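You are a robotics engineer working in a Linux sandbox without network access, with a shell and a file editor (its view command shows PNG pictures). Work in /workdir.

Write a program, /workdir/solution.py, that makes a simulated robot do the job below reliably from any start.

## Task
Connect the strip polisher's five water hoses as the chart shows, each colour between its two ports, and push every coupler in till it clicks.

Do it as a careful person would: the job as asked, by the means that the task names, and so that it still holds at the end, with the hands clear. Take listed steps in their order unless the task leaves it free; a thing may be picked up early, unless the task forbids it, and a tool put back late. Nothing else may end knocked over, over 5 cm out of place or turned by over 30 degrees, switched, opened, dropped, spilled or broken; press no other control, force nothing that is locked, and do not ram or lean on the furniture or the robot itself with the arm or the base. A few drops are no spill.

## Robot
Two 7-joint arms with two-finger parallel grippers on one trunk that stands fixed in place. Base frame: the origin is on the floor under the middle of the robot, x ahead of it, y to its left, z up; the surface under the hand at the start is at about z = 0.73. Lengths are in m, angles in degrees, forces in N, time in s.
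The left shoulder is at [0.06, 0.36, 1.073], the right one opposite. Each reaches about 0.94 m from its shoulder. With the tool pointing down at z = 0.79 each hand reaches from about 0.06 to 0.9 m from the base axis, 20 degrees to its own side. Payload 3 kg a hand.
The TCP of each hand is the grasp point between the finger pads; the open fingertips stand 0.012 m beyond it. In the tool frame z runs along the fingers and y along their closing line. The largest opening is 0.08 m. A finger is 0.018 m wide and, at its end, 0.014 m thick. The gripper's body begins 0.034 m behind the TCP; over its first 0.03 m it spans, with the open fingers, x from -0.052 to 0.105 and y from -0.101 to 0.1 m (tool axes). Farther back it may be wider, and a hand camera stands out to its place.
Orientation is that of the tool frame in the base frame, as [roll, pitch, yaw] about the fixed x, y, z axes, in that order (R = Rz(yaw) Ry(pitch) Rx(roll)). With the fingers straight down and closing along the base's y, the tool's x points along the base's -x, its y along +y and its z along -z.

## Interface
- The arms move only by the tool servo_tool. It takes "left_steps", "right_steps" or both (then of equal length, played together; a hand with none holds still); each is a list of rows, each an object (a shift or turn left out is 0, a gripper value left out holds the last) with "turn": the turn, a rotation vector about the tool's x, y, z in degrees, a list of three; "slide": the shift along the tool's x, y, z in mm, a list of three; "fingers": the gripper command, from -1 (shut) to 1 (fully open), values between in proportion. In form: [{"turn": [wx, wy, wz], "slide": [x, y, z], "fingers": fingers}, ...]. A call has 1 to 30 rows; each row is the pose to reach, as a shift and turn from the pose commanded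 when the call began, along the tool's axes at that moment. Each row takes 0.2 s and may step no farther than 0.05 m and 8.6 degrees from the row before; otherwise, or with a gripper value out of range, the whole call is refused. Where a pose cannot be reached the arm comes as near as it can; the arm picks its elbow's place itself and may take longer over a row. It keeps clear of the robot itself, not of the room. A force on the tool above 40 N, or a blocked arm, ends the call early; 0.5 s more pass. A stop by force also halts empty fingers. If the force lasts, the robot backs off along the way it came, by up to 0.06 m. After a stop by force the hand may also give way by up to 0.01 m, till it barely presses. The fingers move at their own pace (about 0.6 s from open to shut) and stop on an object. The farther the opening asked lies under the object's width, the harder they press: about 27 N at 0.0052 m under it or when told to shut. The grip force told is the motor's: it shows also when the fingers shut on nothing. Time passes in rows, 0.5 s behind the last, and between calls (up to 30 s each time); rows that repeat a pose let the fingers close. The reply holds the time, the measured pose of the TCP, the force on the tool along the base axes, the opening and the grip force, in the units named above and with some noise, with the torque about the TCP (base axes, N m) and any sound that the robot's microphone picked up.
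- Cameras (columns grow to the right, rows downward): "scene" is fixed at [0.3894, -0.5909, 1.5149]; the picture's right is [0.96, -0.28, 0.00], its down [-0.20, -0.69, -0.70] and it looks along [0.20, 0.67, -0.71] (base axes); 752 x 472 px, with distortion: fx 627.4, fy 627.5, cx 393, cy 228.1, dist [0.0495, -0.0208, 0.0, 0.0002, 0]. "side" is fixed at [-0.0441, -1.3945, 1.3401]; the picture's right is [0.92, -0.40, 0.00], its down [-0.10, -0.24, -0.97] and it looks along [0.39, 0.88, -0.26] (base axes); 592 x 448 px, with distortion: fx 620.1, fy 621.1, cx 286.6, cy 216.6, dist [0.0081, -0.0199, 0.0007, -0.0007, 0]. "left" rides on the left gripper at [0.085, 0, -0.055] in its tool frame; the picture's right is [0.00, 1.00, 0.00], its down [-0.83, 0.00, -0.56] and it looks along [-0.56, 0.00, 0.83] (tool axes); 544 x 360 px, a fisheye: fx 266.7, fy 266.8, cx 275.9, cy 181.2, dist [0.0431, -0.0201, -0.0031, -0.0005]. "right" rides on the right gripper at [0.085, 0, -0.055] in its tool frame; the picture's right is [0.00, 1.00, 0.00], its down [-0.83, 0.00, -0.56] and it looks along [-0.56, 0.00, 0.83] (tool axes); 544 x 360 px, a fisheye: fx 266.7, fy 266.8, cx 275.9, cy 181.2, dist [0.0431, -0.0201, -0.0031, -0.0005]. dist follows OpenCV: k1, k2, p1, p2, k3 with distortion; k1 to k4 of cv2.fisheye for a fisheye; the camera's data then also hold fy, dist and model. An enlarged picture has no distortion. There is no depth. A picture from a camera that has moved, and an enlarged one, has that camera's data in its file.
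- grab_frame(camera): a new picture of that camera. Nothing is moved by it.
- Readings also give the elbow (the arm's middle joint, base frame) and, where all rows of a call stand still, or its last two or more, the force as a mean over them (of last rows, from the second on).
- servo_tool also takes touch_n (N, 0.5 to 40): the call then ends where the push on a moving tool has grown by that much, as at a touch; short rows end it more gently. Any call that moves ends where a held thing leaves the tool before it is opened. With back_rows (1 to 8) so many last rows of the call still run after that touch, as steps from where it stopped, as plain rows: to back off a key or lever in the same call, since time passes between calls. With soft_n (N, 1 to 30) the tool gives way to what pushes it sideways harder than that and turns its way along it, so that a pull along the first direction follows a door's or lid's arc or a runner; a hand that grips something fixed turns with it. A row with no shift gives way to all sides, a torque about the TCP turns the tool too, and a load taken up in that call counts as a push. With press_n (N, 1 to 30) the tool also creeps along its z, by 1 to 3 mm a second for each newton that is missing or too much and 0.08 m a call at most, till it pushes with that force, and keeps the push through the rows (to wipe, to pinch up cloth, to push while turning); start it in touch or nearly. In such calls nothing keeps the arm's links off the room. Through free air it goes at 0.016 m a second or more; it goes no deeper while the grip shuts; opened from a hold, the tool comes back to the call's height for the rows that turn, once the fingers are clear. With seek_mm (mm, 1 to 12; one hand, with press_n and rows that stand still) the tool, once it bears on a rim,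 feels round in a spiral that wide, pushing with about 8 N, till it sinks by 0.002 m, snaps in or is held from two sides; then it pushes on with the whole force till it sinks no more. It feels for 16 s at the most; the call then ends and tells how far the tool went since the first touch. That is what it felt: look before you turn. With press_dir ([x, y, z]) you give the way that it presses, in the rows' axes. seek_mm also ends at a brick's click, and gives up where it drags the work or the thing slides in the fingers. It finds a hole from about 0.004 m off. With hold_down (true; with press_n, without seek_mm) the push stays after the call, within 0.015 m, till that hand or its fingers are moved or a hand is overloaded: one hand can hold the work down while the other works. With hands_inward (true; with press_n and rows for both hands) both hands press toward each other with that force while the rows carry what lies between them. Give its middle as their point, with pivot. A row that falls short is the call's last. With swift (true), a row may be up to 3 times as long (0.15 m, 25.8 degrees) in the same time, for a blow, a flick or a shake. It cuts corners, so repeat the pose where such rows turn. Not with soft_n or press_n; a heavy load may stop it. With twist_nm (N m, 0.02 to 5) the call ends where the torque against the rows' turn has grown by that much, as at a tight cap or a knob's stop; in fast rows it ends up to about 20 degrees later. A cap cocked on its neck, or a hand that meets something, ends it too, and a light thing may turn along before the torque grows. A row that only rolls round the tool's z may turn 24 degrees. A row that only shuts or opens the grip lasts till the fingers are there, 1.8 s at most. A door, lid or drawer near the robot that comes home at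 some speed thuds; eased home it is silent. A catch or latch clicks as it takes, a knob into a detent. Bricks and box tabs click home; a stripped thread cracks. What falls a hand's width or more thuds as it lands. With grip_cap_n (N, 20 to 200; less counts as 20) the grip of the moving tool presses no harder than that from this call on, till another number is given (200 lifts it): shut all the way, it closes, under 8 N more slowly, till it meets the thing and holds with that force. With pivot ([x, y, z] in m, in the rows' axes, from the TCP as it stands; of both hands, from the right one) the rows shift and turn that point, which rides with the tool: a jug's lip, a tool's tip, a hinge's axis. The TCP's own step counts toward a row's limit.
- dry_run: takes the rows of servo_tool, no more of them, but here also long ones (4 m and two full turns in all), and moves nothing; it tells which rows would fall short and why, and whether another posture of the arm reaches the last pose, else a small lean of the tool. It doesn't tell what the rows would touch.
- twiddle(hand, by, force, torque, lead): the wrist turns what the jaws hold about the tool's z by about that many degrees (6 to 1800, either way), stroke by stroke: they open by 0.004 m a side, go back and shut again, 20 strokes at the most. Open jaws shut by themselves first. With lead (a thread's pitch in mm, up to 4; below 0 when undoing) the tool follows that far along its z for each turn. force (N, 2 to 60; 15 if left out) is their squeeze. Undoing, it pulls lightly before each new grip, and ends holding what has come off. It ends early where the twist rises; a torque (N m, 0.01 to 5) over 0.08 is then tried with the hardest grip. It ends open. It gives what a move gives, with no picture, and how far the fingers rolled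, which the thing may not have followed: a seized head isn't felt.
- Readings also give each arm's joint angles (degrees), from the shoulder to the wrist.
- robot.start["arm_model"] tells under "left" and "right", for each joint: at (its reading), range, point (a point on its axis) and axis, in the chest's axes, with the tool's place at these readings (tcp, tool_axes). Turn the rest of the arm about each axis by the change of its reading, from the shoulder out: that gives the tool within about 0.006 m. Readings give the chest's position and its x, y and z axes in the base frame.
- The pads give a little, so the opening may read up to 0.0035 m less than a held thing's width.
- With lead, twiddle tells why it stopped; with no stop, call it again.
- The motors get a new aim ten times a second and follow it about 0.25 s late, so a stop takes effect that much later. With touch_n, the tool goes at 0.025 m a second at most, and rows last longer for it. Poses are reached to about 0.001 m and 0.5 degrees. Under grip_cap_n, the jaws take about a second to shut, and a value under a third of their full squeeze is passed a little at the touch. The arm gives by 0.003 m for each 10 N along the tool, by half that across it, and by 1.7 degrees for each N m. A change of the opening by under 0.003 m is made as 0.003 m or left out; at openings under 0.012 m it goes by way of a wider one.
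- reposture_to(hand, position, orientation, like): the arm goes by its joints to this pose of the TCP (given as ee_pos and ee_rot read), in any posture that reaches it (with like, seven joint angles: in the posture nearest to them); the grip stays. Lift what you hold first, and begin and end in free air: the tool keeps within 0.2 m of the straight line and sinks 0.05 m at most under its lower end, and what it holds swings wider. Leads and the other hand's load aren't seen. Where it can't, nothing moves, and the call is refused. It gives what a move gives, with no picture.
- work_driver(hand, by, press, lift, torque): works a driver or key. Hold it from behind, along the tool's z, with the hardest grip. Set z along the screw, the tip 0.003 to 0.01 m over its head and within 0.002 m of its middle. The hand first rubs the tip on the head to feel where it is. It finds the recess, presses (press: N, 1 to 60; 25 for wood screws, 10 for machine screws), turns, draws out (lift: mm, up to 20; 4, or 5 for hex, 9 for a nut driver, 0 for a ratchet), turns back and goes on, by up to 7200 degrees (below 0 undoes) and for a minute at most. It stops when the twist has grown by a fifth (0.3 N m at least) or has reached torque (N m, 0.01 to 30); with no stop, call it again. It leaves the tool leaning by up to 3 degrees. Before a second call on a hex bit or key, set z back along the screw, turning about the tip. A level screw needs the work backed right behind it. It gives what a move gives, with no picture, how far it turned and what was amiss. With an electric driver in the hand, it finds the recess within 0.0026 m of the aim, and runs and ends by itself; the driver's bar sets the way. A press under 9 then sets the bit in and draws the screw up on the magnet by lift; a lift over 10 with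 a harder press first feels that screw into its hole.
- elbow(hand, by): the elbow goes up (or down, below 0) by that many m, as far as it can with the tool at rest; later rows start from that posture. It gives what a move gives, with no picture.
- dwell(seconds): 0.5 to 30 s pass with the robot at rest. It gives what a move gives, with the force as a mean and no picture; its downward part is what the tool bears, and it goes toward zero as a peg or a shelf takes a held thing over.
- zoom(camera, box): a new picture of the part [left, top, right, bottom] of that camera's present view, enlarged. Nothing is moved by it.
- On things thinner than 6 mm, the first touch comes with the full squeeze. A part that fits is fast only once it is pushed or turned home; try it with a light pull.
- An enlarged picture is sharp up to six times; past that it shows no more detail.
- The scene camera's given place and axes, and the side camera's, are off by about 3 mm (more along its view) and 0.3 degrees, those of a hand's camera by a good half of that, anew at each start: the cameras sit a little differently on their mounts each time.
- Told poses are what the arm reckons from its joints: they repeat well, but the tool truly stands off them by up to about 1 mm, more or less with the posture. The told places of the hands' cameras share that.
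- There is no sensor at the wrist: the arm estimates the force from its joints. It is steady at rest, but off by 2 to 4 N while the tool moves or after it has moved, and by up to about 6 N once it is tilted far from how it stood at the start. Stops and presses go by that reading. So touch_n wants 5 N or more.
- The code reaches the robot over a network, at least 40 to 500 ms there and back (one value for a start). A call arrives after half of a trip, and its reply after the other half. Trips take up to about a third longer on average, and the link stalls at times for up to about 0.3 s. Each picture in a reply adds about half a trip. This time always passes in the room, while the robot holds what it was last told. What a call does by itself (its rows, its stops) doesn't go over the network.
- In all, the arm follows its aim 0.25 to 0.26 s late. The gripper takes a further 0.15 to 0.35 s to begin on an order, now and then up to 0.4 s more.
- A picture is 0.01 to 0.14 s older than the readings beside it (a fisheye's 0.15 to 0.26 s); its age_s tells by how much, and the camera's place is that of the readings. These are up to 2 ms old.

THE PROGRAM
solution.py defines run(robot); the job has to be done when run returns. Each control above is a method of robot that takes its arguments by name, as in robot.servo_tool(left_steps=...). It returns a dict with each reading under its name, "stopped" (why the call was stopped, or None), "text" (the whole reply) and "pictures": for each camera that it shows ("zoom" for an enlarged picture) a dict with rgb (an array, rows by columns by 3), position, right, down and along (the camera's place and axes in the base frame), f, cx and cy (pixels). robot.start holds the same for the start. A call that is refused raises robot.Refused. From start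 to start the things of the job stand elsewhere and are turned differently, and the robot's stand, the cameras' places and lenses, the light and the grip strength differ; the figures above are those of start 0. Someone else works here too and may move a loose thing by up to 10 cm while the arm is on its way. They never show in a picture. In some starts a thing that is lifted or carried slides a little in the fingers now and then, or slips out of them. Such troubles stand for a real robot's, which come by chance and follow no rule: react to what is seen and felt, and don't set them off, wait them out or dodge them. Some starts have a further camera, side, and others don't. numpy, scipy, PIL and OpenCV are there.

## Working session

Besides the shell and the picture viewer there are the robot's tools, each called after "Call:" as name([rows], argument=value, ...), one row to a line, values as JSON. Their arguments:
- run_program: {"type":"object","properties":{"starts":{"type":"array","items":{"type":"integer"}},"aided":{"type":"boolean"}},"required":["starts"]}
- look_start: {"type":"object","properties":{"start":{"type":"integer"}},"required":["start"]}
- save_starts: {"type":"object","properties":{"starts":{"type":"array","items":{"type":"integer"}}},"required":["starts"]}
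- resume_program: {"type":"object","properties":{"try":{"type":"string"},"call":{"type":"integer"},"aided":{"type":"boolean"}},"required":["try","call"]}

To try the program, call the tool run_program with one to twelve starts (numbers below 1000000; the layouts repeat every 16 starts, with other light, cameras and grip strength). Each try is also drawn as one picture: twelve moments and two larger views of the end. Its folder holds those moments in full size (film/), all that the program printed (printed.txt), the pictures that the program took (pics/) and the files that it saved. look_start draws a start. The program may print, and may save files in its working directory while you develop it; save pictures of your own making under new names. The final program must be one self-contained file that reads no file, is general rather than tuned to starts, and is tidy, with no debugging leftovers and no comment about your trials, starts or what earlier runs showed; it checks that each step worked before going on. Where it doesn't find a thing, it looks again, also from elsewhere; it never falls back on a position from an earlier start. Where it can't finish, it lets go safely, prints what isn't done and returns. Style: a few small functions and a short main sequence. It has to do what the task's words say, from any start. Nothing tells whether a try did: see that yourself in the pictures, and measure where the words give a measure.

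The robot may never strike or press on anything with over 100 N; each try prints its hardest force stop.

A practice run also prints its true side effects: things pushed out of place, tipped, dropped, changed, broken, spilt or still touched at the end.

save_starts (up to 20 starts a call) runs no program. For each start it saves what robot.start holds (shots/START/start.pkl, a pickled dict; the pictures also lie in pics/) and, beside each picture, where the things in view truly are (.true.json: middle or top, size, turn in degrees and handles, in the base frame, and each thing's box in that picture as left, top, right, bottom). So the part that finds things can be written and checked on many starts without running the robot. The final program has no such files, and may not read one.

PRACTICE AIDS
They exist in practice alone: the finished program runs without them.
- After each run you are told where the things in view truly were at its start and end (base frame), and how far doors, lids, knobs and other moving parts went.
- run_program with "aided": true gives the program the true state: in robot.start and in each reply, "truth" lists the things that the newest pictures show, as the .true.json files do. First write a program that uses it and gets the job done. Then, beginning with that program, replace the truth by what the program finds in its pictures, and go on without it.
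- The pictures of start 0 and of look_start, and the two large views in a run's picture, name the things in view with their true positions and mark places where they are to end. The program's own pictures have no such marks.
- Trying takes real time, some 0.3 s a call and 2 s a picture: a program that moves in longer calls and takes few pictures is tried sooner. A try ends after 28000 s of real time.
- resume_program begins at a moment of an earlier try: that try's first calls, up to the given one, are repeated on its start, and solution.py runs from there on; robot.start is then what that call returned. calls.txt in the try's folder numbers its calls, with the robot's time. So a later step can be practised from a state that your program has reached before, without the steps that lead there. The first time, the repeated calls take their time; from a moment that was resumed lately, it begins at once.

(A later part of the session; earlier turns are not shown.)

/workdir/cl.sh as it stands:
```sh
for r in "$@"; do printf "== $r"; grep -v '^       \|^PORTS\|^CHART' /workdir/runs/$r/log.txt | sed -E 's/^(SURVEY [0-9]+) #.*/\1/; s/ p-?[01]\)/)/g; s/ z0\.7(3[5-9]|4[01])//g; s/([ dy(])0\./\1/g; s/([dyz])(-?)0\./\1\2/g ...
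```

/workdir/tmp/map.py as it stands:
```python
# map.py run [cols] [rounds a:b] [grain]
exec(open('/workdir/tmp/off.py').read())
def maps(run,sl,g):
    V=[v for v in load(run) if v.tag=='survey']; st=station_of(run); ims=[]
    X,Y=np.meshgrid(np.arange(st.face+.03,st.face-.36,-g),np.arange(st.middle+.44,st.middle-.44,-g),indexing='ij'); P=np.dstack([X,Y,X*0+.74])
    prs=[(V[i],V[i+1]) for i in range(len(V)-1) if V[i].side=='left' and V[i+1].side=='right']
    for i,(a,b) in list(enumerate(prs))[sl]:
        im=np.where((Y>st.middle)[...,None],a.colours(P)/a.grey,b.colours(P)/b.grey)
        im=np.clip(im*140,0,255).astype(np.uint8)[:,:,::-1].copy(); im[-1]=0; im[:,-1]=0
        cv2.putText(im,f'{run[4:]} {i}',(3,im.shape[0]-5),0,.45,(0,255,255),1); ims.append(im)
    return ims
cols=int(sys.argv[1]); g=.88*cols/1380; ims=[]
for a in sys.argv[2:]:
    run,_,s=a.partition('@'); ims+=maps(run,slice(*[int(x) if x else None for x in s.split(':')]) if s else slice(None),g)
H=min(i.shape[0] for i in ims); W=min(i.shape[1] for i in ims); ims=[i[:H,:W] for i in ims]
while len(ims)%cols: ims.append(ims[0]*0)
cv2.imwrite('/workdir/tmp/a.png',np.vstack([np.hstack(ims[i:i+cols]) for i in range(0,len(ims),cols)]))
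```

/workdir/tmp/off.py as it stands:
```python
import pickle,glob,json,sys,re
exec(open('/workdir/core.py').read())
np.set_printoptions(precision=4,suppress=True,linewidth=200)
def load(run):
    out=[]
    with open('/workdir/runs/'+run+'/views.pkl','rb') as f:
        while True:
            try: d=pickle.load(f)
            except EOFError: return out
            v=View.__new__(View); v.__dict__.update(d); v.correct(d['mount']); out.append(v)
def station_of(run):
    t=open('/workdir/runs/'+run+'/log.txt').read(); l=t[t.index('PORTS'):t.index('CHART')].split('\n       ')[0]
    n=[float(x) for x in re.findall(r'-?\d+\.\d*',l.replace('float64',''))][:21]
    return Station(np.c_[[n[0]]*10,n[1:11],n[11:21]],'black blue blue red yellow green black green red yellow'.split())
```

Call:
run_program(starts=[112,113,114,115,116,117,118,119,121,123,124,127])

```text
start 112: the program ran to its end; ended at 973 s after 444 calls; force stops 0; side effects: none; picture: runs/039_start112/film.png
truly, at the start (base frame, m): blue hose middle [0.618, 0.231, 0.734]; blue coupler middle [0.612, 0.389, 0.738], turned -5.0 degrees; blue coupler middle [0.623, 0.074, 0.738], turned -4.0 degrees; yellow hose middle [0.587, 0.096, 0.735]; yellow coupler middle [0.574, 0.368, 0.738], turned 7.0 degrees; yellow coupler middle [0.577, -0.176, 0.738], turned 19.0 degrees; red hose middle [0.587, 0.036, 0.734]; red coupler middle [0.554, 0.286, 0.738], turned 0.0 degrees; red coupler middle [0.627, -0.213, 0.738], turned 6.0 degrees; black hose middle [0.509, 0.159, 0.734]; black coupler middle [0.539, 0.44, 0.738], turned -7.0 degrees; black coupler middle [0.479, -0.122, 0.738], turned -8.0 degrees; green hose middle [0.428, 0.065, 0.734]; green coupler middle [0.42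, 0.247, 0.738], turned -2.0 degrees; green coupler middle [0.438, -0.117, 0.738], turned -3.0 degrees
truly, at the end (base frame, m): blue hose middle [0.582, 0.344, 0.775]; blue coupler middle [0.666, 0.387, 0.782], turned 65.0 degrees; blue coupler middle [0.666, 0.296, 0.782], turned -89.0 degrees; yellow hose middle [0.562, 0.023, 0.76]; yellow coupler middle [0.666, 0.208, 0.782], turned -87.0 degrees; yellow coupler middle [0.666, -0.164, 0.782], turned -121.0 degrees; red hose middle [0.567, 0.085, 0.757]; red coupler middle [0.666, 0.252, 0.782], turned -83.0 degrees; red coupler middle [0.666, -0.08, 0.782], turned -180.0 degrees; black hose middle [0.556, 0.259, 0.76]; black coupler middle [0.666, 0.454, 0.782], turned -112.0 degrees; black coupler middle [0.666, 0.069, 0.772], turned -51.0 degrees; green hose middle [0.575, 0.083, 0.766]; green coupler middle [0.666, 0.164, 0.782], turned -87.0 degrees; green coupler middle [0.666, 0.005, 0.782], turned -110.0 degrees; slotted rail middle [0.433, 0.72, 0.742], turned -89.0 degrees
END 972.6 10

start 113: the program ran to its end; ended at 1926 s after 811 calls; force stops 0; side effects: none; picture: runs/039_start113/film.png
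truly, at the start (base frame, m): blue hose middle [0.659, 0.238, 0.734]; blue coupler middle [0.664, 0.395, 0.738], turned -5.0 degrees; blue coupler middle [0.653, 0.08, 0.738], turned -4.0 degrees; yellow hose middle [0.672, 0.151, 0.734]; yellow coupler middle [0.7, 0.422, 0.738], turned -13.0 degrees; yellow coupler middle [0.643, -0.12, 0.738], turned -12.0 degrees; red hose middle [0.588, 0.086, 0.734]; red coupler middle [0.6, 0.338, 0.738], turned -7.0 degrees; red coupler middle [0.577, -0.166, 0.738], turned -3.0 degrees; black hose middle [0.609, 0.172, 0.736]; black coupler middle [0.65, 0.45, 0.738], turned -3.0 degrees; black coupler middle [0.546, -0.104, 0.738], turned 170.0 degrees; green hose middle [0.537, -0.037, 0.734]; green coupler middle [0.553, 0.145, 0.738], turned -6.0 degrees; green coupler middle [0.522, -0.218, 0.738], turned -8.0 degrees
truly, at the end (base frame, m): blue hose middle [0.632, 0.342, 0.773]; blue coupler middle [0.716, 0.386, 0.781], turned -30.0 degrees; blue coupler middle [0.716, 0.296, 0.782], turned -95.0 degrees; yellow hose middle [0.613, 0.023, 0.758]; yellow coupler middle [0.716, 0.208, 0.782], turned -149.0 degrees; yellow coupler middle [0.716, -0.165, 0.782], turned -16.0 degrees; red hose middle [0.614, 0.085, 0.764]; red coupler middle [0.716, 0.252, 0.782], turned 20.0 degrees; red coupler middle [0.716, -0.08, 0.782], turned -179.0 degrees; black hose middle [0.612, 0.262, 0.753]; black coupler middle [0.716, 0.454, 0.781], turned 90.0 degrees; black coupler middle [0.716, 0.068, 0.772], turned 90.0 degrees; green hose middle [0.623, 0.084, 0.771]; green coupler middle [0.716, 0.164, 0.782], turned -86.0 degrees; green coupler middle [0.716, 0.005, 0.782], turned -122.0 degrees; slotted rail middle [0.483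, 0.72, 0.742], turned -89.0 degrees
END 1926.1 10

start 114: the program ran to its end; ended at 1242 s after 635 calls; force stops 0; side effects: none; picture: runs/039_start114/film.png
truly, at the start (base frame, m): blue hose middle [0.657, 0.201, 0.734]; blue coupler middle [0.657, 0.358, 0.738], turned -7.0 degrees; blue coupler middle [0.656, 0.043, 0.738], turned -6.0 degrees; yellow hose middle [0.676, 0.066, 0.734]; yellow coupler middle [0.695, 0.338, 0.738], turned -8.0 degrees; yellow coupler middle [0.654, -0.205, 0.738], turned -12.0 degrees; red hose middle [0.548, 0.034, 0.736]; red coupler middle [0.588, 0.283, 0.738], turned -4.0 degrees; red coupler middle [0.489, -0.211, 0.738], turned -9.0 degrees; black hose middle [0.608, 0.168, 0.734]; black coupler middle [0.569, 0.448, 0.738], turned 8.0 degrees; black coupler middle [0.619, -0.114, 0.738], turned -3.0 degrees; green hose middle [0.542, 0.027, 0.734]; green coupler middle [0.5, 0.205, 0.738], turned 8.0 degrees; green coupler middle [0.593, -0.148, 0.738], turned 15.0 degrees
truly, at the end (base frame, m): blue hose middle [0.631, 0.341, 0.776]; blue coupler middle [0.716, 0.386, 0.782], turned -90.0 degrees; blue coupler middle [0.716, 0.296, 0.782], turned -90.0 degrees; yellow hose middle [0.614, 0.021, 0.754]; yellow coupler middle [0.716, 0.208, 0.782], turned -88.0 degrees; yellow coupler middle [0.716, -0.165, 0.782], turned -120.0 degrees; red hose middle [0.616, 0.085, 0.759]; red coupler middle [0.716, 0.252, 0.782], turned -85.0 degrees; red coupler middle [0.716, -0.08, 0.782], turned -130.0 degrees; black hose middle [0.608, 0.259, 0.754]; black coupler middle [0.716, 0.454, 0.781], turned 73.0 degrees; black coupler middle [0.716, 0.068, 0.772], turned 89.0 degrees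; green hose middle [0.623, 0.085, 0.771]; green coupler middle [0.716, 0.164, 0.782], turned 62.0 degrees; green coupler middle [0.716, 0.005, 0.782], turned 136.0 degrees; slotted rail middle [0.483, 0.72, 0.742], turned -89.0 degrees
END 1242.1 10

start 115: the program ran to its end; ended at 1025 s after 508 calls; force stops 0; side effects: none; picture: runs/039_start115/film.png
truly, at the start (base frame, m): blue hose middle [0.632, 0.234, 0.734]; blue coupler middle [0.617, 0.391, 0.738], turned -2.0 degrees; blue coupler middle [0.646, 0.077, 0.738], turned -1.0 degrees; yellow hose middle [0.575, 0.2, 0.734]; yellow coupler middle [0.568, 0.473, 0.738], turned -5.0 degrees; yellow coupler middle [0.58, -0.072, 0.738], turned -5.0 degrees; red hose middle [0.526, 0.23, 0.734]; red coupler middle [0.528, 0.482, 0.738], turned -4.0 degrees; red coupler middle [0.522, -0.023, 0.738], turned -3.0 degrees; black hose middle [0.463, 0.281, 0.734]; black coupler middle [0.45, 0.563, 0.738], turned -3.0 degrees; black coupler middle [0.475, -0.002, 0.738], turned -2.0 degrees; green hose middle [0.444, 0.11, 0.734]; green coupler middle [0.423, 0.291, 0.738], turned 2.0 degrees; green coupler middle [0.468, -0.071, 0.738], turned 1.0 degrees
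truly, at the end (base frame, m): blue hose middle [0.581, 0.442, 0.776]; blue coupler middle [0.666, 0.487, 0.782], turned -91.0 degrees; blue coupler middle [0.666, 0.396, 0.782], turned -90.0 degrees; yellow hose middle [0.564, 0.122, 0.753]; yellow coupler middle [0.666, 0.308, 0.782], turned -46.0 degrees; yellow coupler middle [0.666, -0.064, 0.781], turned 176.0 degrees; red hose middle [0.566, 0.186, 0.761]; red coupler middle [0.666, 0.352, 0.782], turned -87.0 degrees; red coupler middle [0.666, 0.021, 0.782], turned 162.0 degrees; black hose middle [0.557, 0.358, 0.76]; black coupler middle [0.666, 0.554, 0.782], turned -90.0 degrees; black coupler middle [0.666, 0.169, 0.772], turned -67.0 degrees; green hose middle [0.575, 0.183, 0.767]; green coupler middle [0.666, 0.264, 0.782], turned 90.0 degrees; green coupler middle [0.666, 0.105, 0.782], turned 90.0 degrees; slotted rail middle [0.433, 0.82, 0.742], turned -89.0 degrees
END 1024.9 10

start 116: the program ran to its end; ended at 932 s after 466 calls; force stops 0; side effects: none; picture: runs/039_start116/film.png
truly, at the start (base frame, m): blue hose middle [0.627, 0.218, 0.734]; blue coupler middle [0.639, 0.375, 0.738], turned -6.0 degrees; blue coupler middle [0.619, 0.06, 0.738], turned -3.0 degrees; yellow hose middle [0.595, 0.128, 0.734]; yellow coupler middle [0.599, 0.401, 0.738], turned -6.0 degrees; yellow coupler middle [0.588, -0.144, 0.738], turned -4.0 degrees; red hose middle [0.485, 0.065, 0.734]; red coupler middle [0.537, 0.313, 0.738], turned -6.0 degrees; red coupler middle [0.435, -0.182, 0.738], turned 0.0 degrees; black hose middle [0.519, 0.062, 0.737]; black coupler middle [0.478, 0.341, 0.738], turned -167.0 degrees; black coupler middle [0.552, -0.219,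 0.738], turned 6.0 degrees; green hose middle [0.443, 0.0, 0.736]; green coupler middle [0.416, 0.18, 0.738], turned -175.0 degrees; green coupler middle [0.509, -0.167, 0.738], turned 27.0 degrees
truly, at the end (base frame, m): blue hose middle [0.582, 0.344, 0.771]; blue coupler middle [0.666, 0.387, 0.782], turned -43.0 degrees; blue coupler middle [0.666, 0.296, 0.782], turned -109.0 degrees; yellow hose middle [0.564, 0.022, 0.754]; yellow coupler middle [0.666, 0.208, 0.782], turned -47.0 degrees; yellow coupler middle [0.666, -0.164, 0.782], turned 175.0 degrees; red hose middle [0.568, 0.099, 0.761]; red coupler middle [0.666, 0.252, 0.782], turned -61.0 degrees; red coupler middle [0.666, -0.079, 0.782], turned -136.0 degrees; black hose middle [0.564, 0.244, 0.765]; black coupler middle [0.666, 0.454, 0.782], turned -89.0 degrees; black coupler middle [0.666, 0.068, 0.772], turned -89.0 degrees; green hose middle [0.579, 0.086, 0.767]; green coupler middle [0.666, 0.164, 0.782], turned 94.0 degrees; green coupler middle [0.666, 0.005, 0.782], turned 30.0 degrees; slotted rail middle [0.433, 0.72, 0.742], turned -89.0 degrees
END 931.6 10

start 117: the program ran to its end; ended at 1117 s after 548 calls; force stops 0; side effects: none; picture: runs/039_start117/film.png
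truly, at the start (base frame, m): blue hose middle [0.653, 0.276, 0.734]; blue coupler middle [0.652, 0.433, 0.738], turned -7.0 degrees; blue coupler middle [0.653, 0.118, 0.738], turned -6.0 degrees; yellow hose middle [0.571, 0.209, 0.734]; yellow coupler middle [0.563, 0.481, 0.738], turned -5.0 degrees; yellow coupler middle [0.576, -0.063, 0.738], turned -4.0 degrees; red hose middle [0.529, 0.235, 0.734]; red coupler middle [0.52, 0.487, 0.738], turned -1.0 degrees; red coupler middle [0.537, -0.018, 0.738], turned 0.0 degrees; black hose middle [0.468, 0.177, 0.734]; black coupler middle [0.435, 0.457, 0.738], turned -1.0 degrees; black coupler middle [0.503, -0.104, 0.738], turned 5.0 degrees; green hose middle [0.464, 0.163, 0.737]; green coupler middle [0.544, 0.326, 0.739], turned -129.0 degrees; green coupler middle [0.42, -0.012, 0.738], turned 2.0 degrees
truly, at the end (base frame, m): blue hose middle [0.581, 0.442, 0.776]; blue coupler middle [0.666, 0.486, 0.782], turned -91.0 degrees; blue coupler middle [0.666, 0.396, 0.782], turned -89.0 degrees; yellow hose middle [0.566, 0.122, 0.758]; yellow coupler middle [0.666, 0.308, 0.782], turned -63.0 degrees; yellow coupler middle [0.666, -0.065, 0.782], turned 122.0 degrees; red hose middle [0.567, 0.184, 0.761]; red coupler middle [0.666, 0.352, 0.782], turned -54.0 degrees; red coupler middle [0.666, 0.02, 0.782], turned -148.0 degrees; black hose middle [0.557, 0.359, 0.759]; black coupler middle [0.666, 0.554, 0.782], turned 21.0 degrees; black coupler middle [0.666, 0.168, 0.772], turned 30.0 degrees; green hose middle [0.577, 0.187, 0.761]; green coupler middle [0.666, 0.264, 0.782], turned -87.0 degrees; green coupler middle [0.666, 0.105, 0.782], turned -91.0 degrees; slotted rail middle [0.433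, 0.82, 0.742], turned -89.0 degrees
END 1117.1 10

start 118: the program ran to its end; ended at 1008 s after 494 calls; force stops 0; side effects: none; picture: runs/039_start118/film.png
truly, at the start (base frame, m): blue hose middle [0.622, 0.192, 0.734]; blue coupler middle [0.619, 0.349, 0.738], turned -6.0 degrees; blue coupler middle [0.624, 0.034, 0.738], turned -5.0 degrees; yellow hose middle [0.595, 0.143, 0.734]; yellow coupler middle [0.572, 0.414, 0.738], turned -2.0 degrees; yellow coupler middle [0.616, -0.129, 0.738], turned -1.0 degrees; red hose middle [0.536, 0.137, 0.734]; red coupler middle [0.528, 0.39, 0.738], turned -1.0 degrees; red coupler middle [0.542, -0.115, 0.738], turned 0.0 degrees; black hose middle [0.491, 0.15, 0.734]; black coupler middle [0.476, 0.432, 0.738], turned -3.0 degrees; black coupler middle [0.505, -0.133, 0.738], turned -2.0 degrees; green hose middle [0.433, 0.156, 0.734]; green coupler middle [0.444, 0.338, 0.738], turned -8.0 degrees; green coupler middle [0.425, -0.026, 0.738], turned -9.0 degrees
truly, at the end (base frame, m): blue hose middle [0.581, 0.34, 0.778]; blue coupler middle [0.666, 0.387, 0.782], turned -91.0 degrees; blue coupler middle [0.666, 0.296, 0.782], turned -90.0 degrees; yellow hose middle [0.564, 0.023, 0.754]; yellow coupler middle [0.666, 0.208, 0.782], turned -59.0 degrees; yellow coupler middle [0.666, -0.164, 0.782], turned -167.0 degrees; red hose middle [0.566, 0.085, 0.76]; red coupler middle [0.666, 0.252, 0.782], turned -87.0 degrees; red coupler middle [0.666, -0.079, 0.782], turned 147.0 degrees; black hose middle [0.557, 0.258, 0.76]; black coupler middle [0.666, 0.454, 0.782], turned -129.0 degrees; black coupler middle [0.666, 0.068, 0.772], turned -64.0 degrees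; green hose middle [0.575, 0.083, 0.765]; green coupler middle [0.666, 0.164, 0.782], turned -90.0 degrees; green coupler middle [0.666, 0.005, 0.782], turned -138.0 degrees; slotted rail middle [0.433, 0.72, 0.742], turned -89.0 degrees
END 1008.0 10

start 119: the program ran to its end; ended at 944 s after 469 calls; force stops 0; side effects: none; picture: runs/039_start119/film.png
truly, at the start (base frame, m): blue hose middle [0.749, 0.24, 0.734]; blue coupler middle [0.753, 0.397, 0.738], turned -8.0 degrees; blue coupler middle [0.744, 0.082, 0.738], turned -8.0 degrees; yellow hose middle [0.711, 0.162, 0.734]; yellow coupler middle [0.713, 0.435, 0.738], turned -7.0 degrees; yellow coupler middle [0.706, -0.11, 0.738], turned -7.0 degrees; red hose middle [0.644, 0.056, 0.734]; red coupler middle [0.637, 0.309, 0.738], turned 3.0 degrees; red coupler middle [0.648, -0.197, 0.738], turned 6.0 degrees; black hose middle [0.596, 0.065, 0.735]; black coupler middle [0.595, 0.347, 0.738], turned 1.0 degrees; black coupler middle [0.61, -0.218, 0.738], turned 12.0 degrees; green hose middle [0.582, 0.208, 0.735]; green coupler middle [0.546, 0.387, 0.738], turned 17.0 degrees; green coupler middle [0.588, 0.027, 0.739], turned -109.0 degrees
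truly, at the end (base frame, m): blue hose middle [0.682, 0.343, 0.775]; blue coupler middle [0.766, 0.387, 0.782], turned -81.0 degrees; blue coupler middle [0.766, 0.296, 0.782], turned -85.0 degrees; yellow hose middle [0.663, 0.023, 0.757]; yellow coupler middle [0.766, 0.208, 0.782], turned 18.0 degrees; yellow coupler middle [0.766, -0.164, 0.782], turned 100.0 degrees; red hose middle [0.667, 0.085, 0.756]; red coupler middle [0.766, 0.252, 0.782], turned -83.0 degrees; red coupler middle [0.766, -0.079, 0.782], turned -171.0 degrees; black hose middle [0.656, 0.268, 0.755]; black coupler middle [0.766, 0.454, 0.782], turned -89.0 degrees; black coupler middle [0.766, 0.069, 0.772], turned -90.0 degrees; green hose middle [0.674, 0.084, 0.771]; green coupler middle [0.766, 0.164, 0.782], turned 76.0 degrees; green coupler middle [0.766, 0.006, 0.782], turned -167.0 degrees; slotted rail middle [0.533, 0.72, 0.742], turned -89.0 degrees
END 943.9 10

start 121: the program ran to its end; ended at 1183 s after 535 calls; force stops 0; side effects: none; picture: runs/039_start121/film.png
truly, at the start (base frame, m): blue hose middle [0.679, 0.161, 0.738]; blue coupler middle [0.714, 0.315, 0.738], turned 169.0 degrees; blue coupler middle [0.647, 0.007, 0.738], turned -15.0 degrees; yellow hose middle [0.667, 0.121, 0.734]; yellow coupler middle [0.692, 0.391, 0.738], turned -14.0 degrees; yellow coupler middle [0.645, -0.149, 0.738], turned -12.0 degrees; red hose middle [0.591, 0.07, 0.734]; red coupler middle [0.582, 0.322, 0.738], turned -1.0 degrees; red coupler middle [0.597, -0.183, 0.738], turned 0.0 degrees; black hose middle [0.505, 0.111, 0.734]; black coupler middle [0.478, 0.392, 0.738], turned 0.0 degrees; black coupler middle [0.532, -0.17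, 0.738], turned 1.0 degrees; green hose middle [0.481, 0.074, 0.734]; green coupler middle [0.469, 0.256, 0.738], turned -1.0 degrees; green coupler middle [0.495, -0.108, 0.738], turned -2.0 degrees
truly, at the end (base frame, m): blue hose middle [0.632, 0.344, 0.775]; blue coupler middle [0.716, 0.387, 0.782], turned 88.0 degrees; blue coupler middle [0.716, 0.297, 0.782], turned 90.0 degrees; yellow hose middle [0.614, 0.024, 0.755]; yellow coupler middle [0.716, 0.208, 0.782], turned -59.0 degrees; yellow coupler middle [0.716, -0.164, 0.782], turned -163.0 degrees; red hose middle [0.615, 0.086, 0.761]; red coupler middle [0.716, 0.252, 0.782], turned -76.0 degrees; red coupler middle [0.716, -0.079, 0.782], turned 179.0 degrees; black hose middle [0.606, 0.259, 0.761]; black coupler middle [0.716, 0.454, 0.782], turned -100.0 degrees; black coupler middle [0.716, 0.069, 0.772], turned -36.0 degrees; green hose middle [0.625, 0.086, 0.767]; green coupler middle [0.716, 0.165, 0.782], turned -13.0 degrees; green coupler middle [0.716, 0.005, 0.782], turned 108.0 degrees; slotted rail middle [0.483, 0.72, 0.742], turned -89.0 degrees
END 1183.3 10

start 123: the program ran to its end; ended at 1263 s after 601 calls; force stops 0; side effects: none; picture: runs/039_start123/film.png
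truly, at the start (base frame, m): blue hose middle [0.626, 0.121, 0.734]; blue coupler middle [0.623, 0.278, 0.738], turned -2.0 degrees; blue coupler middle [0.619, -0.036, 0.738], turned -7.0 degrees; yellow hose middle [0.652, 0.082, 0.734]; yellow coupler middle [0.653, 0.355, 0.738], turned -1.0 degrees; yellow coupler middle [0.645, -0.19, 0.738], turned -3.0 degrees; red hose middle [0.557, 0.162, 0.734]; red coupler middle [0.567, 0.415, 0.738], turned -5.0 degrees; red coupler middle [0.546, -0.09, 0.738], turned -4.0 degrees; black hose middle [0.457, 0.091, 0.734]; black coupler middle [0.484, 0.372, 0.738], turned -10.0 degrees; black coupler middle [0.428, -0.19, 0.738], turned -9.0 degrees; green hose middle [0.464, 0.163, 0.736]; green coupler middle [0.447, 0.343, 0.738], turned 46.0 degrees; green coupler middle [0.527, -0.005, 0.738], turned -55.0 degrees
truly, at the end (base frame, m): blue hose middle [0.582, 0.35, 0.78]; blue coupler middle [0.666, 0.387, 0.782], turned -92.0 degrees; blue coupler middle [0.666, 0.296, 0.782], turned -90.0 degrees; yellow hose middle [0.565, 0.022, 0.754]; yellow coupler middle [0.666, 0.208, 0.782], turned -89.0 degrees; yellow coupler middle [0.666, -0.165, 0.782], turned 170.0 degrees; red hose middle [0.566, 0.085, 0.76]; red coupler middle [0.666, 0.252, 0.782], turned -82.0 degrees; red coupler middle [0.666, -0.08, 0.782], turned -128.0 degrees; black hose middle [0.557, 0.258, 0.76]; black coupler middle [0.666, 0.454, 0.782], turned -122.0 degrees; black coupler middle [0.666, 0.068, 0.772], turned -52.0 degrees; green hose middle [0.575, 0.083, 0.765]; green coupler middle [0.666, 0.164, 0.782], turned -70.0 degrees; green coupler middle [0.666, 0.005, 0.782], turned -144.0 degrees; slotted rail middle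 [0.433, 0.72, 0.742], turned -89.0 degrees
END 1262.5 10

start 124: the program ran to its end; ended at 1010 s after 515 calls; force stops 0; side effects: none; picture: runs/039_start124/film.png
truly, at the start (base frame, m): blue hose middle [0.684, 0.259, 0.734]; blue coupler middle [0.67, 0.416, 0.738], turned -2.0 degrees; blue coupler middle [0.697, 0.102, 0.738], turned -1.0 degrees; yellow hose middle [0.643, 0.16, 0.734]; yellow coupler middle [0.631, 0.432, 0.738], turned 2.0 degrees; yellow coupler middle [0.64, -0.112, 0.738], turned -3.0 degrees; red hose middle [0.587, 0.079, 0.734]; red coupler middle [0.595, 0.332, 0.738], turned -3.0 degrees; red coupler middle [0.578, -0.173, 0.738], turned -3.0 degrees; black hose middle [0.615, 0.228, 0.735]; black coupler middle [0.583, 0.506, 0.738], turned 3.0 degrees; black coupler middle [0.694, -0.037, 0.739], turned -60.0 degrees; green hose middle [0.486, 0.167, 0.734]; green coupler middle [0.475, 0.349, 0.738], turned -1.0 degrees; green coupler middle [0.5, -0.015, 0.738], turned -2.0 degrees
truly, at the end (base frame, m): blue hose middle [0.632, 0.393, 0.775]; blue coupler middle [0.716, 0.436, 0.782], turned -24.0 degrees; blue coupler middle [0.716, 0.346, 0.782], turned -18.0 degrees; yellow hose middle [0.615, 0.073, 0.753]; yellow coupler middle [0.716, 0.258, 0.782], turned -52.0 degrees; yellow coupler middle [0.716, -0.114, 0.782], turned -159.0 degrees; red hose middle [0.615, 0.136, 0.761]; red coupler middle [0.716, 0.302, 0.782], turned -79.0 degrees; red coupler middle [0.716, -0.029, 0.782], turned -158.0 degrees; black hose middle [0.613, 0.311, 0.756]; black coupler middle [0.716, 0.504, 0.782], turned 91.0 degrees; black coupler middle [0.716, 0.118, 0.772], turned 89.0 degrees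; green hose middle [0.624, 0.133, 0.771]; green coupler middle [0.716, 0.214, 0.782], turned -89.0 degrees; green coupler middle [0.716, 0.055, 0.782], turned -155.0 degrees; slotted rail middle [0.483, 0.77, 0.742], turned -89.0 degrees
END 1010.3 10

start 127: the program ran to its end; ended at 1375 s after 627 calls; force stops 1, the hardest at 46 N; side effects: none; picture: runs/039_start127/film.png
truly, at the start (base frame, m): blue hose middle [0.746, 0.271, 0.734]; blue coupler middle [0.747, 0.428, 0.738], turned -4.0 degrees; blue coupler middle [0.755, 0.113, 0.738], turned 1.0 degrees; yellow hose middle [0.715, 0.164, 0.735]; yellow coupler middle [0.663, 0.431, 0.739], turned -73.0 degrees; yellow coupler middle [0.74, -0.107, 0.738], turned 4.0 degrees; red hose middle [0.674, 0.25, 0.734]; red coupler middle [0.617, 0.495, 0.738], turned 10.0 degrees; red coupler middle [0.698, 0.0, 0.738], turned -1.0 degrees; black hose middle [0.641, 0.258, 0.737]; black coupler middle [0.72, 0.528, 0.738], turned 160.0 degrees; black coupler middle [0.613, -0.017, 0.738], turned 10.0 degrees; green hose middle [0.604, 0.067, 0.736]; green coupler middle [0.608, 0.249, 0.738], turned 159.0 degrees; green coupler middle [0.599, -0.115, 0.738], turned 6.0 degrees
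truly, at the end (base frame, m): blue hose middle [0.682, 0.393, 0.774]; blue coupler middle [0.766, 0.436, 0.782], turned -34.0 degrees; blue coupler middle [0.766, 0.346, 0.782], turned 96.0 degrees; yellow hose middle [0.664, 0.073, 0.756]; yellow coupler middle [0.766, 0.258, 0.782], turned -60.0 degrees; yellow coupler middle [0.766, -0.115, 0.782], turned -115.0 degrees; red hose middle [0.667, 0.141, 0.756]; red coupler middle [0.766, 0.302, 0.782], turned -78.0 degrees; red coupler middle [0.766, -0.03, 0.782], turned 121.0 degrees; black hose middle [0.661, 0.308, 0.753]; black coupler middle [0.766, 0.504, 0.782], turned 144.0 degrees; black coupler middle [0.766, 0.118, 0.772], turned -50.0 degrees; green hose middle [0.674, 0.133, 0.772]; green coupler middle [0.766, 0.214, 0.782], turned 88.0 degrees; green coupler middle [0.766, 0.055, 0.782], turned 90.0 degrees; slotted rail middle [0.533, 0.77, 0.742], turned -89.0 degrees
END 1374.5 10
```

```bash
cd /workdir && for r in runs/039_*; do printf "%s: " ${r:5}; grep -h "^  S[0-9]" $r/log.txt | tr -d ' S' | tr '\n' ' '; echo; done; sh cl.sh $(ls runs | grep ^039) | grep -E '==|SNAG|POP|THUD|False|FORCE|HAUL|SWEEP|SHORT|LOST|NONE|CAUGHT| no|fail|REF|AGAIN' | cut -c1-220; grep -h "PUSH" runs/039_*/log.txt | awk '{print $2,$NF}' | sort | uniq -c
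```

```text
039_start112: 7 8 5 15 12 6 6 8 9 9 
039_start113: 8 5 12 8 6 8 6 8 9 10 
039_start114: 7 7 4 10 10 8 7 9 8 9 
039_start115: 9 8 7 8 9 12 9 12 10 9 
039_start116: 9 5 5 6 9 8 7 10 10 8 
039_start117: 8 8 10 8 9 9 6 11 9 10 
039_start118: 14 9 8 11 8 5 10 5 11 9 
039_start119: 8 6 9 12 7 12 11 13 10 10 
039_start121: 8 9 9 13 8 12 8 14 9 11 10 
039_start123: 14 7 5 7 14 13 13 6 10 10 
039_start124: 9 9 10 12 8 14 9 8 8 10 
039_start127: 12 7 4 11 10 7 7 8 5 8 
== 039_start112
== 039_start113
3 yel d026 y-150 z763 h261 p-27 r-70 E no Dfail 110,-24
4 yel d023 y-144 z755 h270 p-26 r-78 COV45 E no Dfail 105,-52
5 yel d014 y-139 z761 h287 p-14 r-70 Hd057 y025 h160 k20 no Dfail 133,-35
6 yel d080 y056 z747 h276 p20 s0.95 r-19 COV121 SHORTr SHORTr Hd069 y219 h210 k40 no Dfail 121,-85
8 yel d080 y054 z749 h277 p23 s0.96 r-18 COV103 E no Dfail 124,-120
18 yel d021 y-124 z780 h279 p13 r-53 Hd057 y045 h160 k20 no Dfail 138,-30
24 yel d029 y-105 z792 h296 p14 r-42 COV151 Hd053 y002 h160 k40 no Dfail 127,-30
== 039_start114
12 ASIDE blk d170 y-105 h274 COV88 E no Dfail 30,-76
13 ASIDE blk d170 y-105 h273 COV101 S no Dfail 30,-76
14 ASIDE blk d170 y-105 h273 p2 COV101 E no Dfail 30,-76
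17 grn d190 y-093 h261 COV54 S no grn d191 y-093 h261 p-2 COV55 E D 9,-56
== 039_start115
12 grn d215 y-005 h265 COV80 S no grn d215 y-006 h265 COV68 E D -15,-44
== 039_start116
3 yel d131 y-185 z748 h268 p5 S5 OK1 REFUSED reposture_to it found no way there; nothing moved
== 039_start117
== 039_start118
== 039_start119
== 039_start121
3 yel d133 y-179 h262 S9 OK1 REFUSED reposture_to it found no way there; nothing moved
13 grn d220 y249 h100 S14 PUSH False -26 12 -2 n6
== 039_start123
6 ASIDE yel d037 y271 h63 r-46 E SHORTl SNAG d070 y263 z777 SHORTl D 71,-36
10 blue d198 y164 h250 COV104 S no blue d198 y165 h251 COV98 E no Dfail -54,28
12 blue d199 y206 h266 COV84 Hd173 y323 h250 THUD 739.6 D -63,20
== 039_start124
== 039_start127
9 blue d137 y446 z744 h98 S4 FORCE#265 OK1
10 blue d162 y210 h269 COV55 S no blue d162 y216 h267 COV58 E D -34,-16
      1 False n6
     86 True n1
     30 True n2
      3 True n3
      1 True n4
```

```bash
cd /workdir && cp -r src old/src_039; sh cl.sh 039_start113; python tmp/map.py 3 039_start113@0:30:2; grep -B5 -A2 "FORCE#265" runs/039_start127/log.txt | sed -E 's/ +/ /g; s/\[ /[/g; s/([ [-])0\./\1./g; s/ q \[[^]]*\]//' | cut -c1-230
```

```text
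== 039_start113
0 ASIDE yel d086 y-117 h264 r-23 E D 66,-72
1 red d152 y-163 h266 COV105 S8 OK4
2 ASIDE blk d182 y-100 h264 E D 22,-76
3 yel d026 y-150 z763 h261 p-27 r-70 E no Dfail 110,-24
4 yel d023 y-144 z755 h270 p-26 r-78 COV45 E no Dfail 105,-52
5 yel d014 y-139 z761 h287 p-14 r-70 Hd057 y025 h160 k20 no Dfail 133,-35
6 yel d080 y056 z747 h276 p20 s0.95 r-19 COV121 SHORTr SHORTr Hd069 y219 h210 k40 no Dfail 121,-85
7 yel d019 y-122 z785 h289 p9 r-49 
8 yel d080 y054 z749 h277 p23 s0.96 r-18 COV103 E no Dfail 124,-120
9 ASIDE red d126 y328 h81 E D 82,-32
10 ASIDE blk d088 y374 h81 r-10 E D 32,80
11 ASIDE yel d023 y392 h70 r-67 
12 ASIDE yel d023 y392 h70 r-68 
13 ASIDE yel d023 y392 h70 r-68 
14 blue d064 y393 h88 r-37 E D 64,4
15 blue d125 y398 z746 h94 p3 S5 OK1
16 ASIDE blk d183 y-102 h265 E D -20,-2
17 ASIDE blk d163 y-105 h271 E D 41,-72
18 yel d021 y-124 z780 h279 p13 r-53 Hd057 y045 h160 k20 no Dfail 138,-30
19 ASIDE blk d138 y380 h82 E D 26,76
20 ASIDE yel d013 y412 h72 r-77 COV454 
21 ASIDE yel d013 y412 h73 r-77 COV460 
22 ASIDE yel d013 y413 h73 r-78 COV458 
23 blue d147 y160 h270 S12 OK1
24 yel d029 y-105 z792 h296 p14 r-42 COV151 Hd053 y002 h160 k40 no Dfail 127,-30
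25 ASIDE grn d185 y124 h90 E D 39,40
26 yel d051 y430 h72 r-41 E D 89,56
27 yel d142 y491 h87 S8 OK1
28 red d210 y309 h99 S6 OK1
29 yel d016 y-203 h304 p5 r-60 Hd069 y-129 h170 k40 D 101,40
30 grn d202 y-184 h283 S8 OK2
31 yel d115 y-185 h307 S6 OK1
32 grn d266 y222 h118 S8 OK1
33 blk d241 y-076 h234 S9 OK2
34 blk d130 y544 h91 S10 OK3 SEAT 4:0.8 END 1926.1 [0, 1, 2, 3, 4, 5, 6, 7, 8, 9]
 l #260 574.4 [.644 .439 .8 ] [98. 36.] err [-.4 .3 .6] -.1 -.3 F [2.2 1.2 -.4] w .0156 touch_n 
 l #261 576.3 [.653 .436 .81 ] [50. 35.] err [-.3 -.5 -.2] -.1 .2 F [.4 -.1 . ] w .0153 touch_n 
 l #262 579.1 [.703 .436 .81 ] [. 35.] err [.5 .3 .3] .1 -.0 F [.1 -.4 . ] w .0153 touch_n 
 l #263 581.2 [.728 .436 .786] [. 35.] err [-.1 -.3 .2] .2 .2 F [1. -.9 1. ] w .0153 touch_n 
 l #264 583.0 [.76 .436 .786] [. 35.] err [-14.7 .3 -.7] -.1 -.3 F [.5 -.3 1.4] w .0153 touch_n stopped in row 1 (left hand): the force on the tool changed by as much as was asked; the c
 FORCE#265
 l #265 588.3 [.746 .437 .785] [. 35.] err [15.1 -.4 1.8] .5 -1.9 F [1.9 1.1 -.6] w .0153 seek_mm press_n stopped in row 1 (left hand): the force on the tool passed its limit at 46 N (the readings the left tool went since the firs
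 l #266 589.4 [.761 .436 .787] [1. 33.] err [-.7 -. -.1] -.1 .5 F [-.3 .1 2.6] w .0153 stops so far: 1, the hardest at 46 N
```

View /workdir/tmp/a.png

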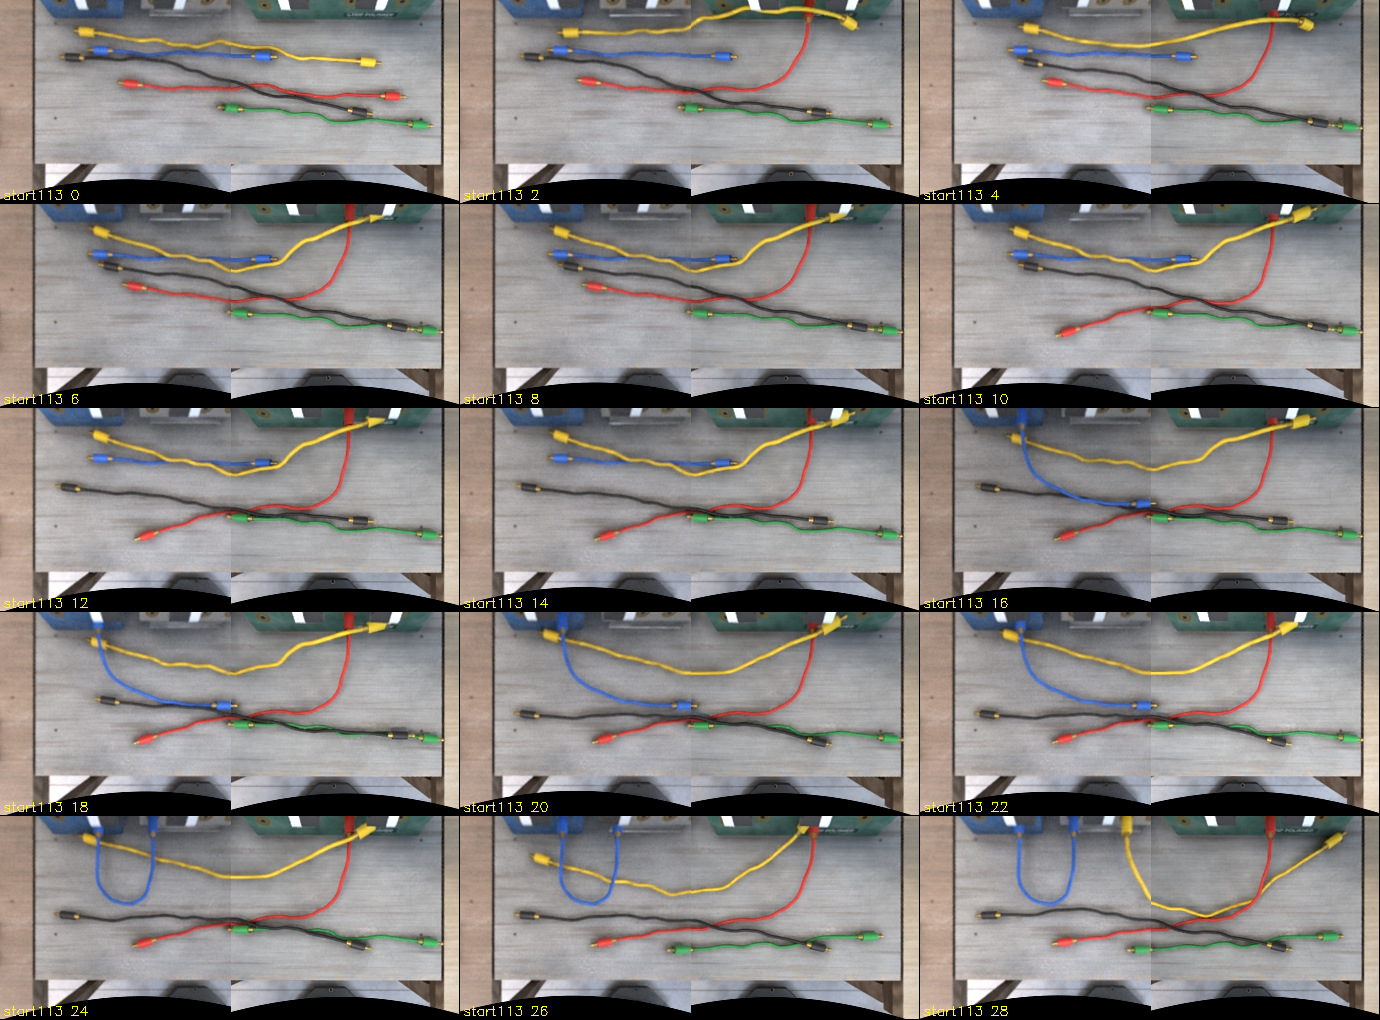

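```bash
cd /workdir && for r in $(ls runs | grep -E '^0(24|25|33|38|39)_'); do sh cl.sh $r | grep -E 'COV[0-9]+ (ERR.* )?S' | grep -v ASIDE | sed "s/^/${r:0:3}_${r:9} /"; done | sed -E 's/ (yel|red|blue|grn|blk) d[0-9]+ y-?[0-9]+( z[0-9]+)? h[0-9]+( p-?[0-9]+)?/ \1/g; s/ END.*//' | cut -c1-110
```

```text
024_48 7 blue COV36 S12 OK1
024_54 2 red COV43 S13 OK2
024_55 1 red COV229 S no red COV231 E D -7,-36
024_55 14 grn COV73 S14 PUSH ok -13 n1
024_58 1 red COV45 S13 PUSH ok -14 n1
024_60 11 red COV77 S13 OK1
024_63 10 blue COV57 S no blue COV62 E D -35,-12
024_63 13 blue COV60 S no blue COV60 E D 75,80
024_63 18 red COV193 S6 OK1
024_63 21 grn r6 COV38 S12 PUSH ok -14 n1
025_63 10 blue COV59 S no blue COV57 E D -33,-16
025_65 1 red COV99 S5 OK6 THUD 159.8
025_65 10 blue COV50 S no blue COV49 E D -58,-32
025_65 13 red COV40 S13 PUSH ok -16 n1
025_66 15 yel COV53 S13 OK2
025_66 17 grn COV201 S no grn COV198 E D 5,-40
025_71 1 red COV188 S no red COV190 E D -7,-36
025_71 14 grn COV73 S16 PUSH ok -15 n1
025_72 9 blue COV37 S no blue E D -24,28
025_73 8 blue COV36 S11 OK1
025_75 3 red COV38 S14 PUSH ok -14 n2
025_75 10 blue COV101 S14 PUSH ok -14 n1
025_79 10 blue COV55 S16 OK1
033_80 7 blue COV44 S16 PUSH ok -15 n1
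033_80 8 yel COV39 S12 OK2
033_81 1 red COV110 S15 OK1
033_81 13 yel COV51 S15 OK1
033_82 16 grn COV72 S no grn COV52 E D -22,-44
033_82 20 grn COV42 S14 PUSH ok -14 n2
033_83 7 blue COV57 S13 OK1
033_85 9 yel COV207 S no yel COV79 E CAUGHT CAUGHT CAUGHT CAUGHT CAUGHT POP 587.9 D -2,-44 THUD 589.7 SEAT out
033_85 18 red COV89 S no red COV86 E D -54,-36
033_86 2 red COV37 S13 PUSH ok -14 n7
033_91 3 red COV37 S15 OK1
033_91 10 blue COV94 S no blue COV67 E D -55,24
038_100 11 grn COV115 S12 OK1
038_100 12 grn COV44 S15 OK1
038_101 10 yel COV123 S no yel COV123 E D -61,-20
038_101 21 blue r9 COV278 S6 SNAG d095 y332 z798 SNAG d096 y333 z797
038_101 23 blue s1.05 COV232 S no Dfail 79,88
038_101 24 blue COV266 S14 SNAG d106 y334 z797 SNAG d109 y335 z797
038_103 1 red COV213 S no red COV212 E D -7,-36
038_103 15 grn COV79 S15 PUSH ok -15 n2
038_106 10 red COV40 S13 OK1
038_108 13 grn COV126 S no grn COV139 E D -61,-44
038_111 10 blue COV50 S no blue COV53 E D -35,-16
038_97 1 red COV86 S8 OK1 THUD 139.1
038_97 10 blue COV45 S11 OK1
039_112 7 blue COV40 S15 OK1
039_113 1 red COV105 S8 OK4
039_113 6 yel s0.95 r-19 COV121 SHORTr SHORTr Hd069 y219 h210 k40 no Dfail 121,-85
039_114 17 grn COV54 S no grn COV55 E D 9,-56
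039_115 12 grn COV80 S no grn COV68 E D -15,-44
039_117 8 blue COV39 S8 OK1
039_119 1 red COV302 S8 OK1
039_119 13 grn COV72 S13 OK1
039_123 10 blue COV104 S no blue COV98 E no Dfail -54,28
039_127 10 blue COV55 S no blue COV58 E D -34,-16
```

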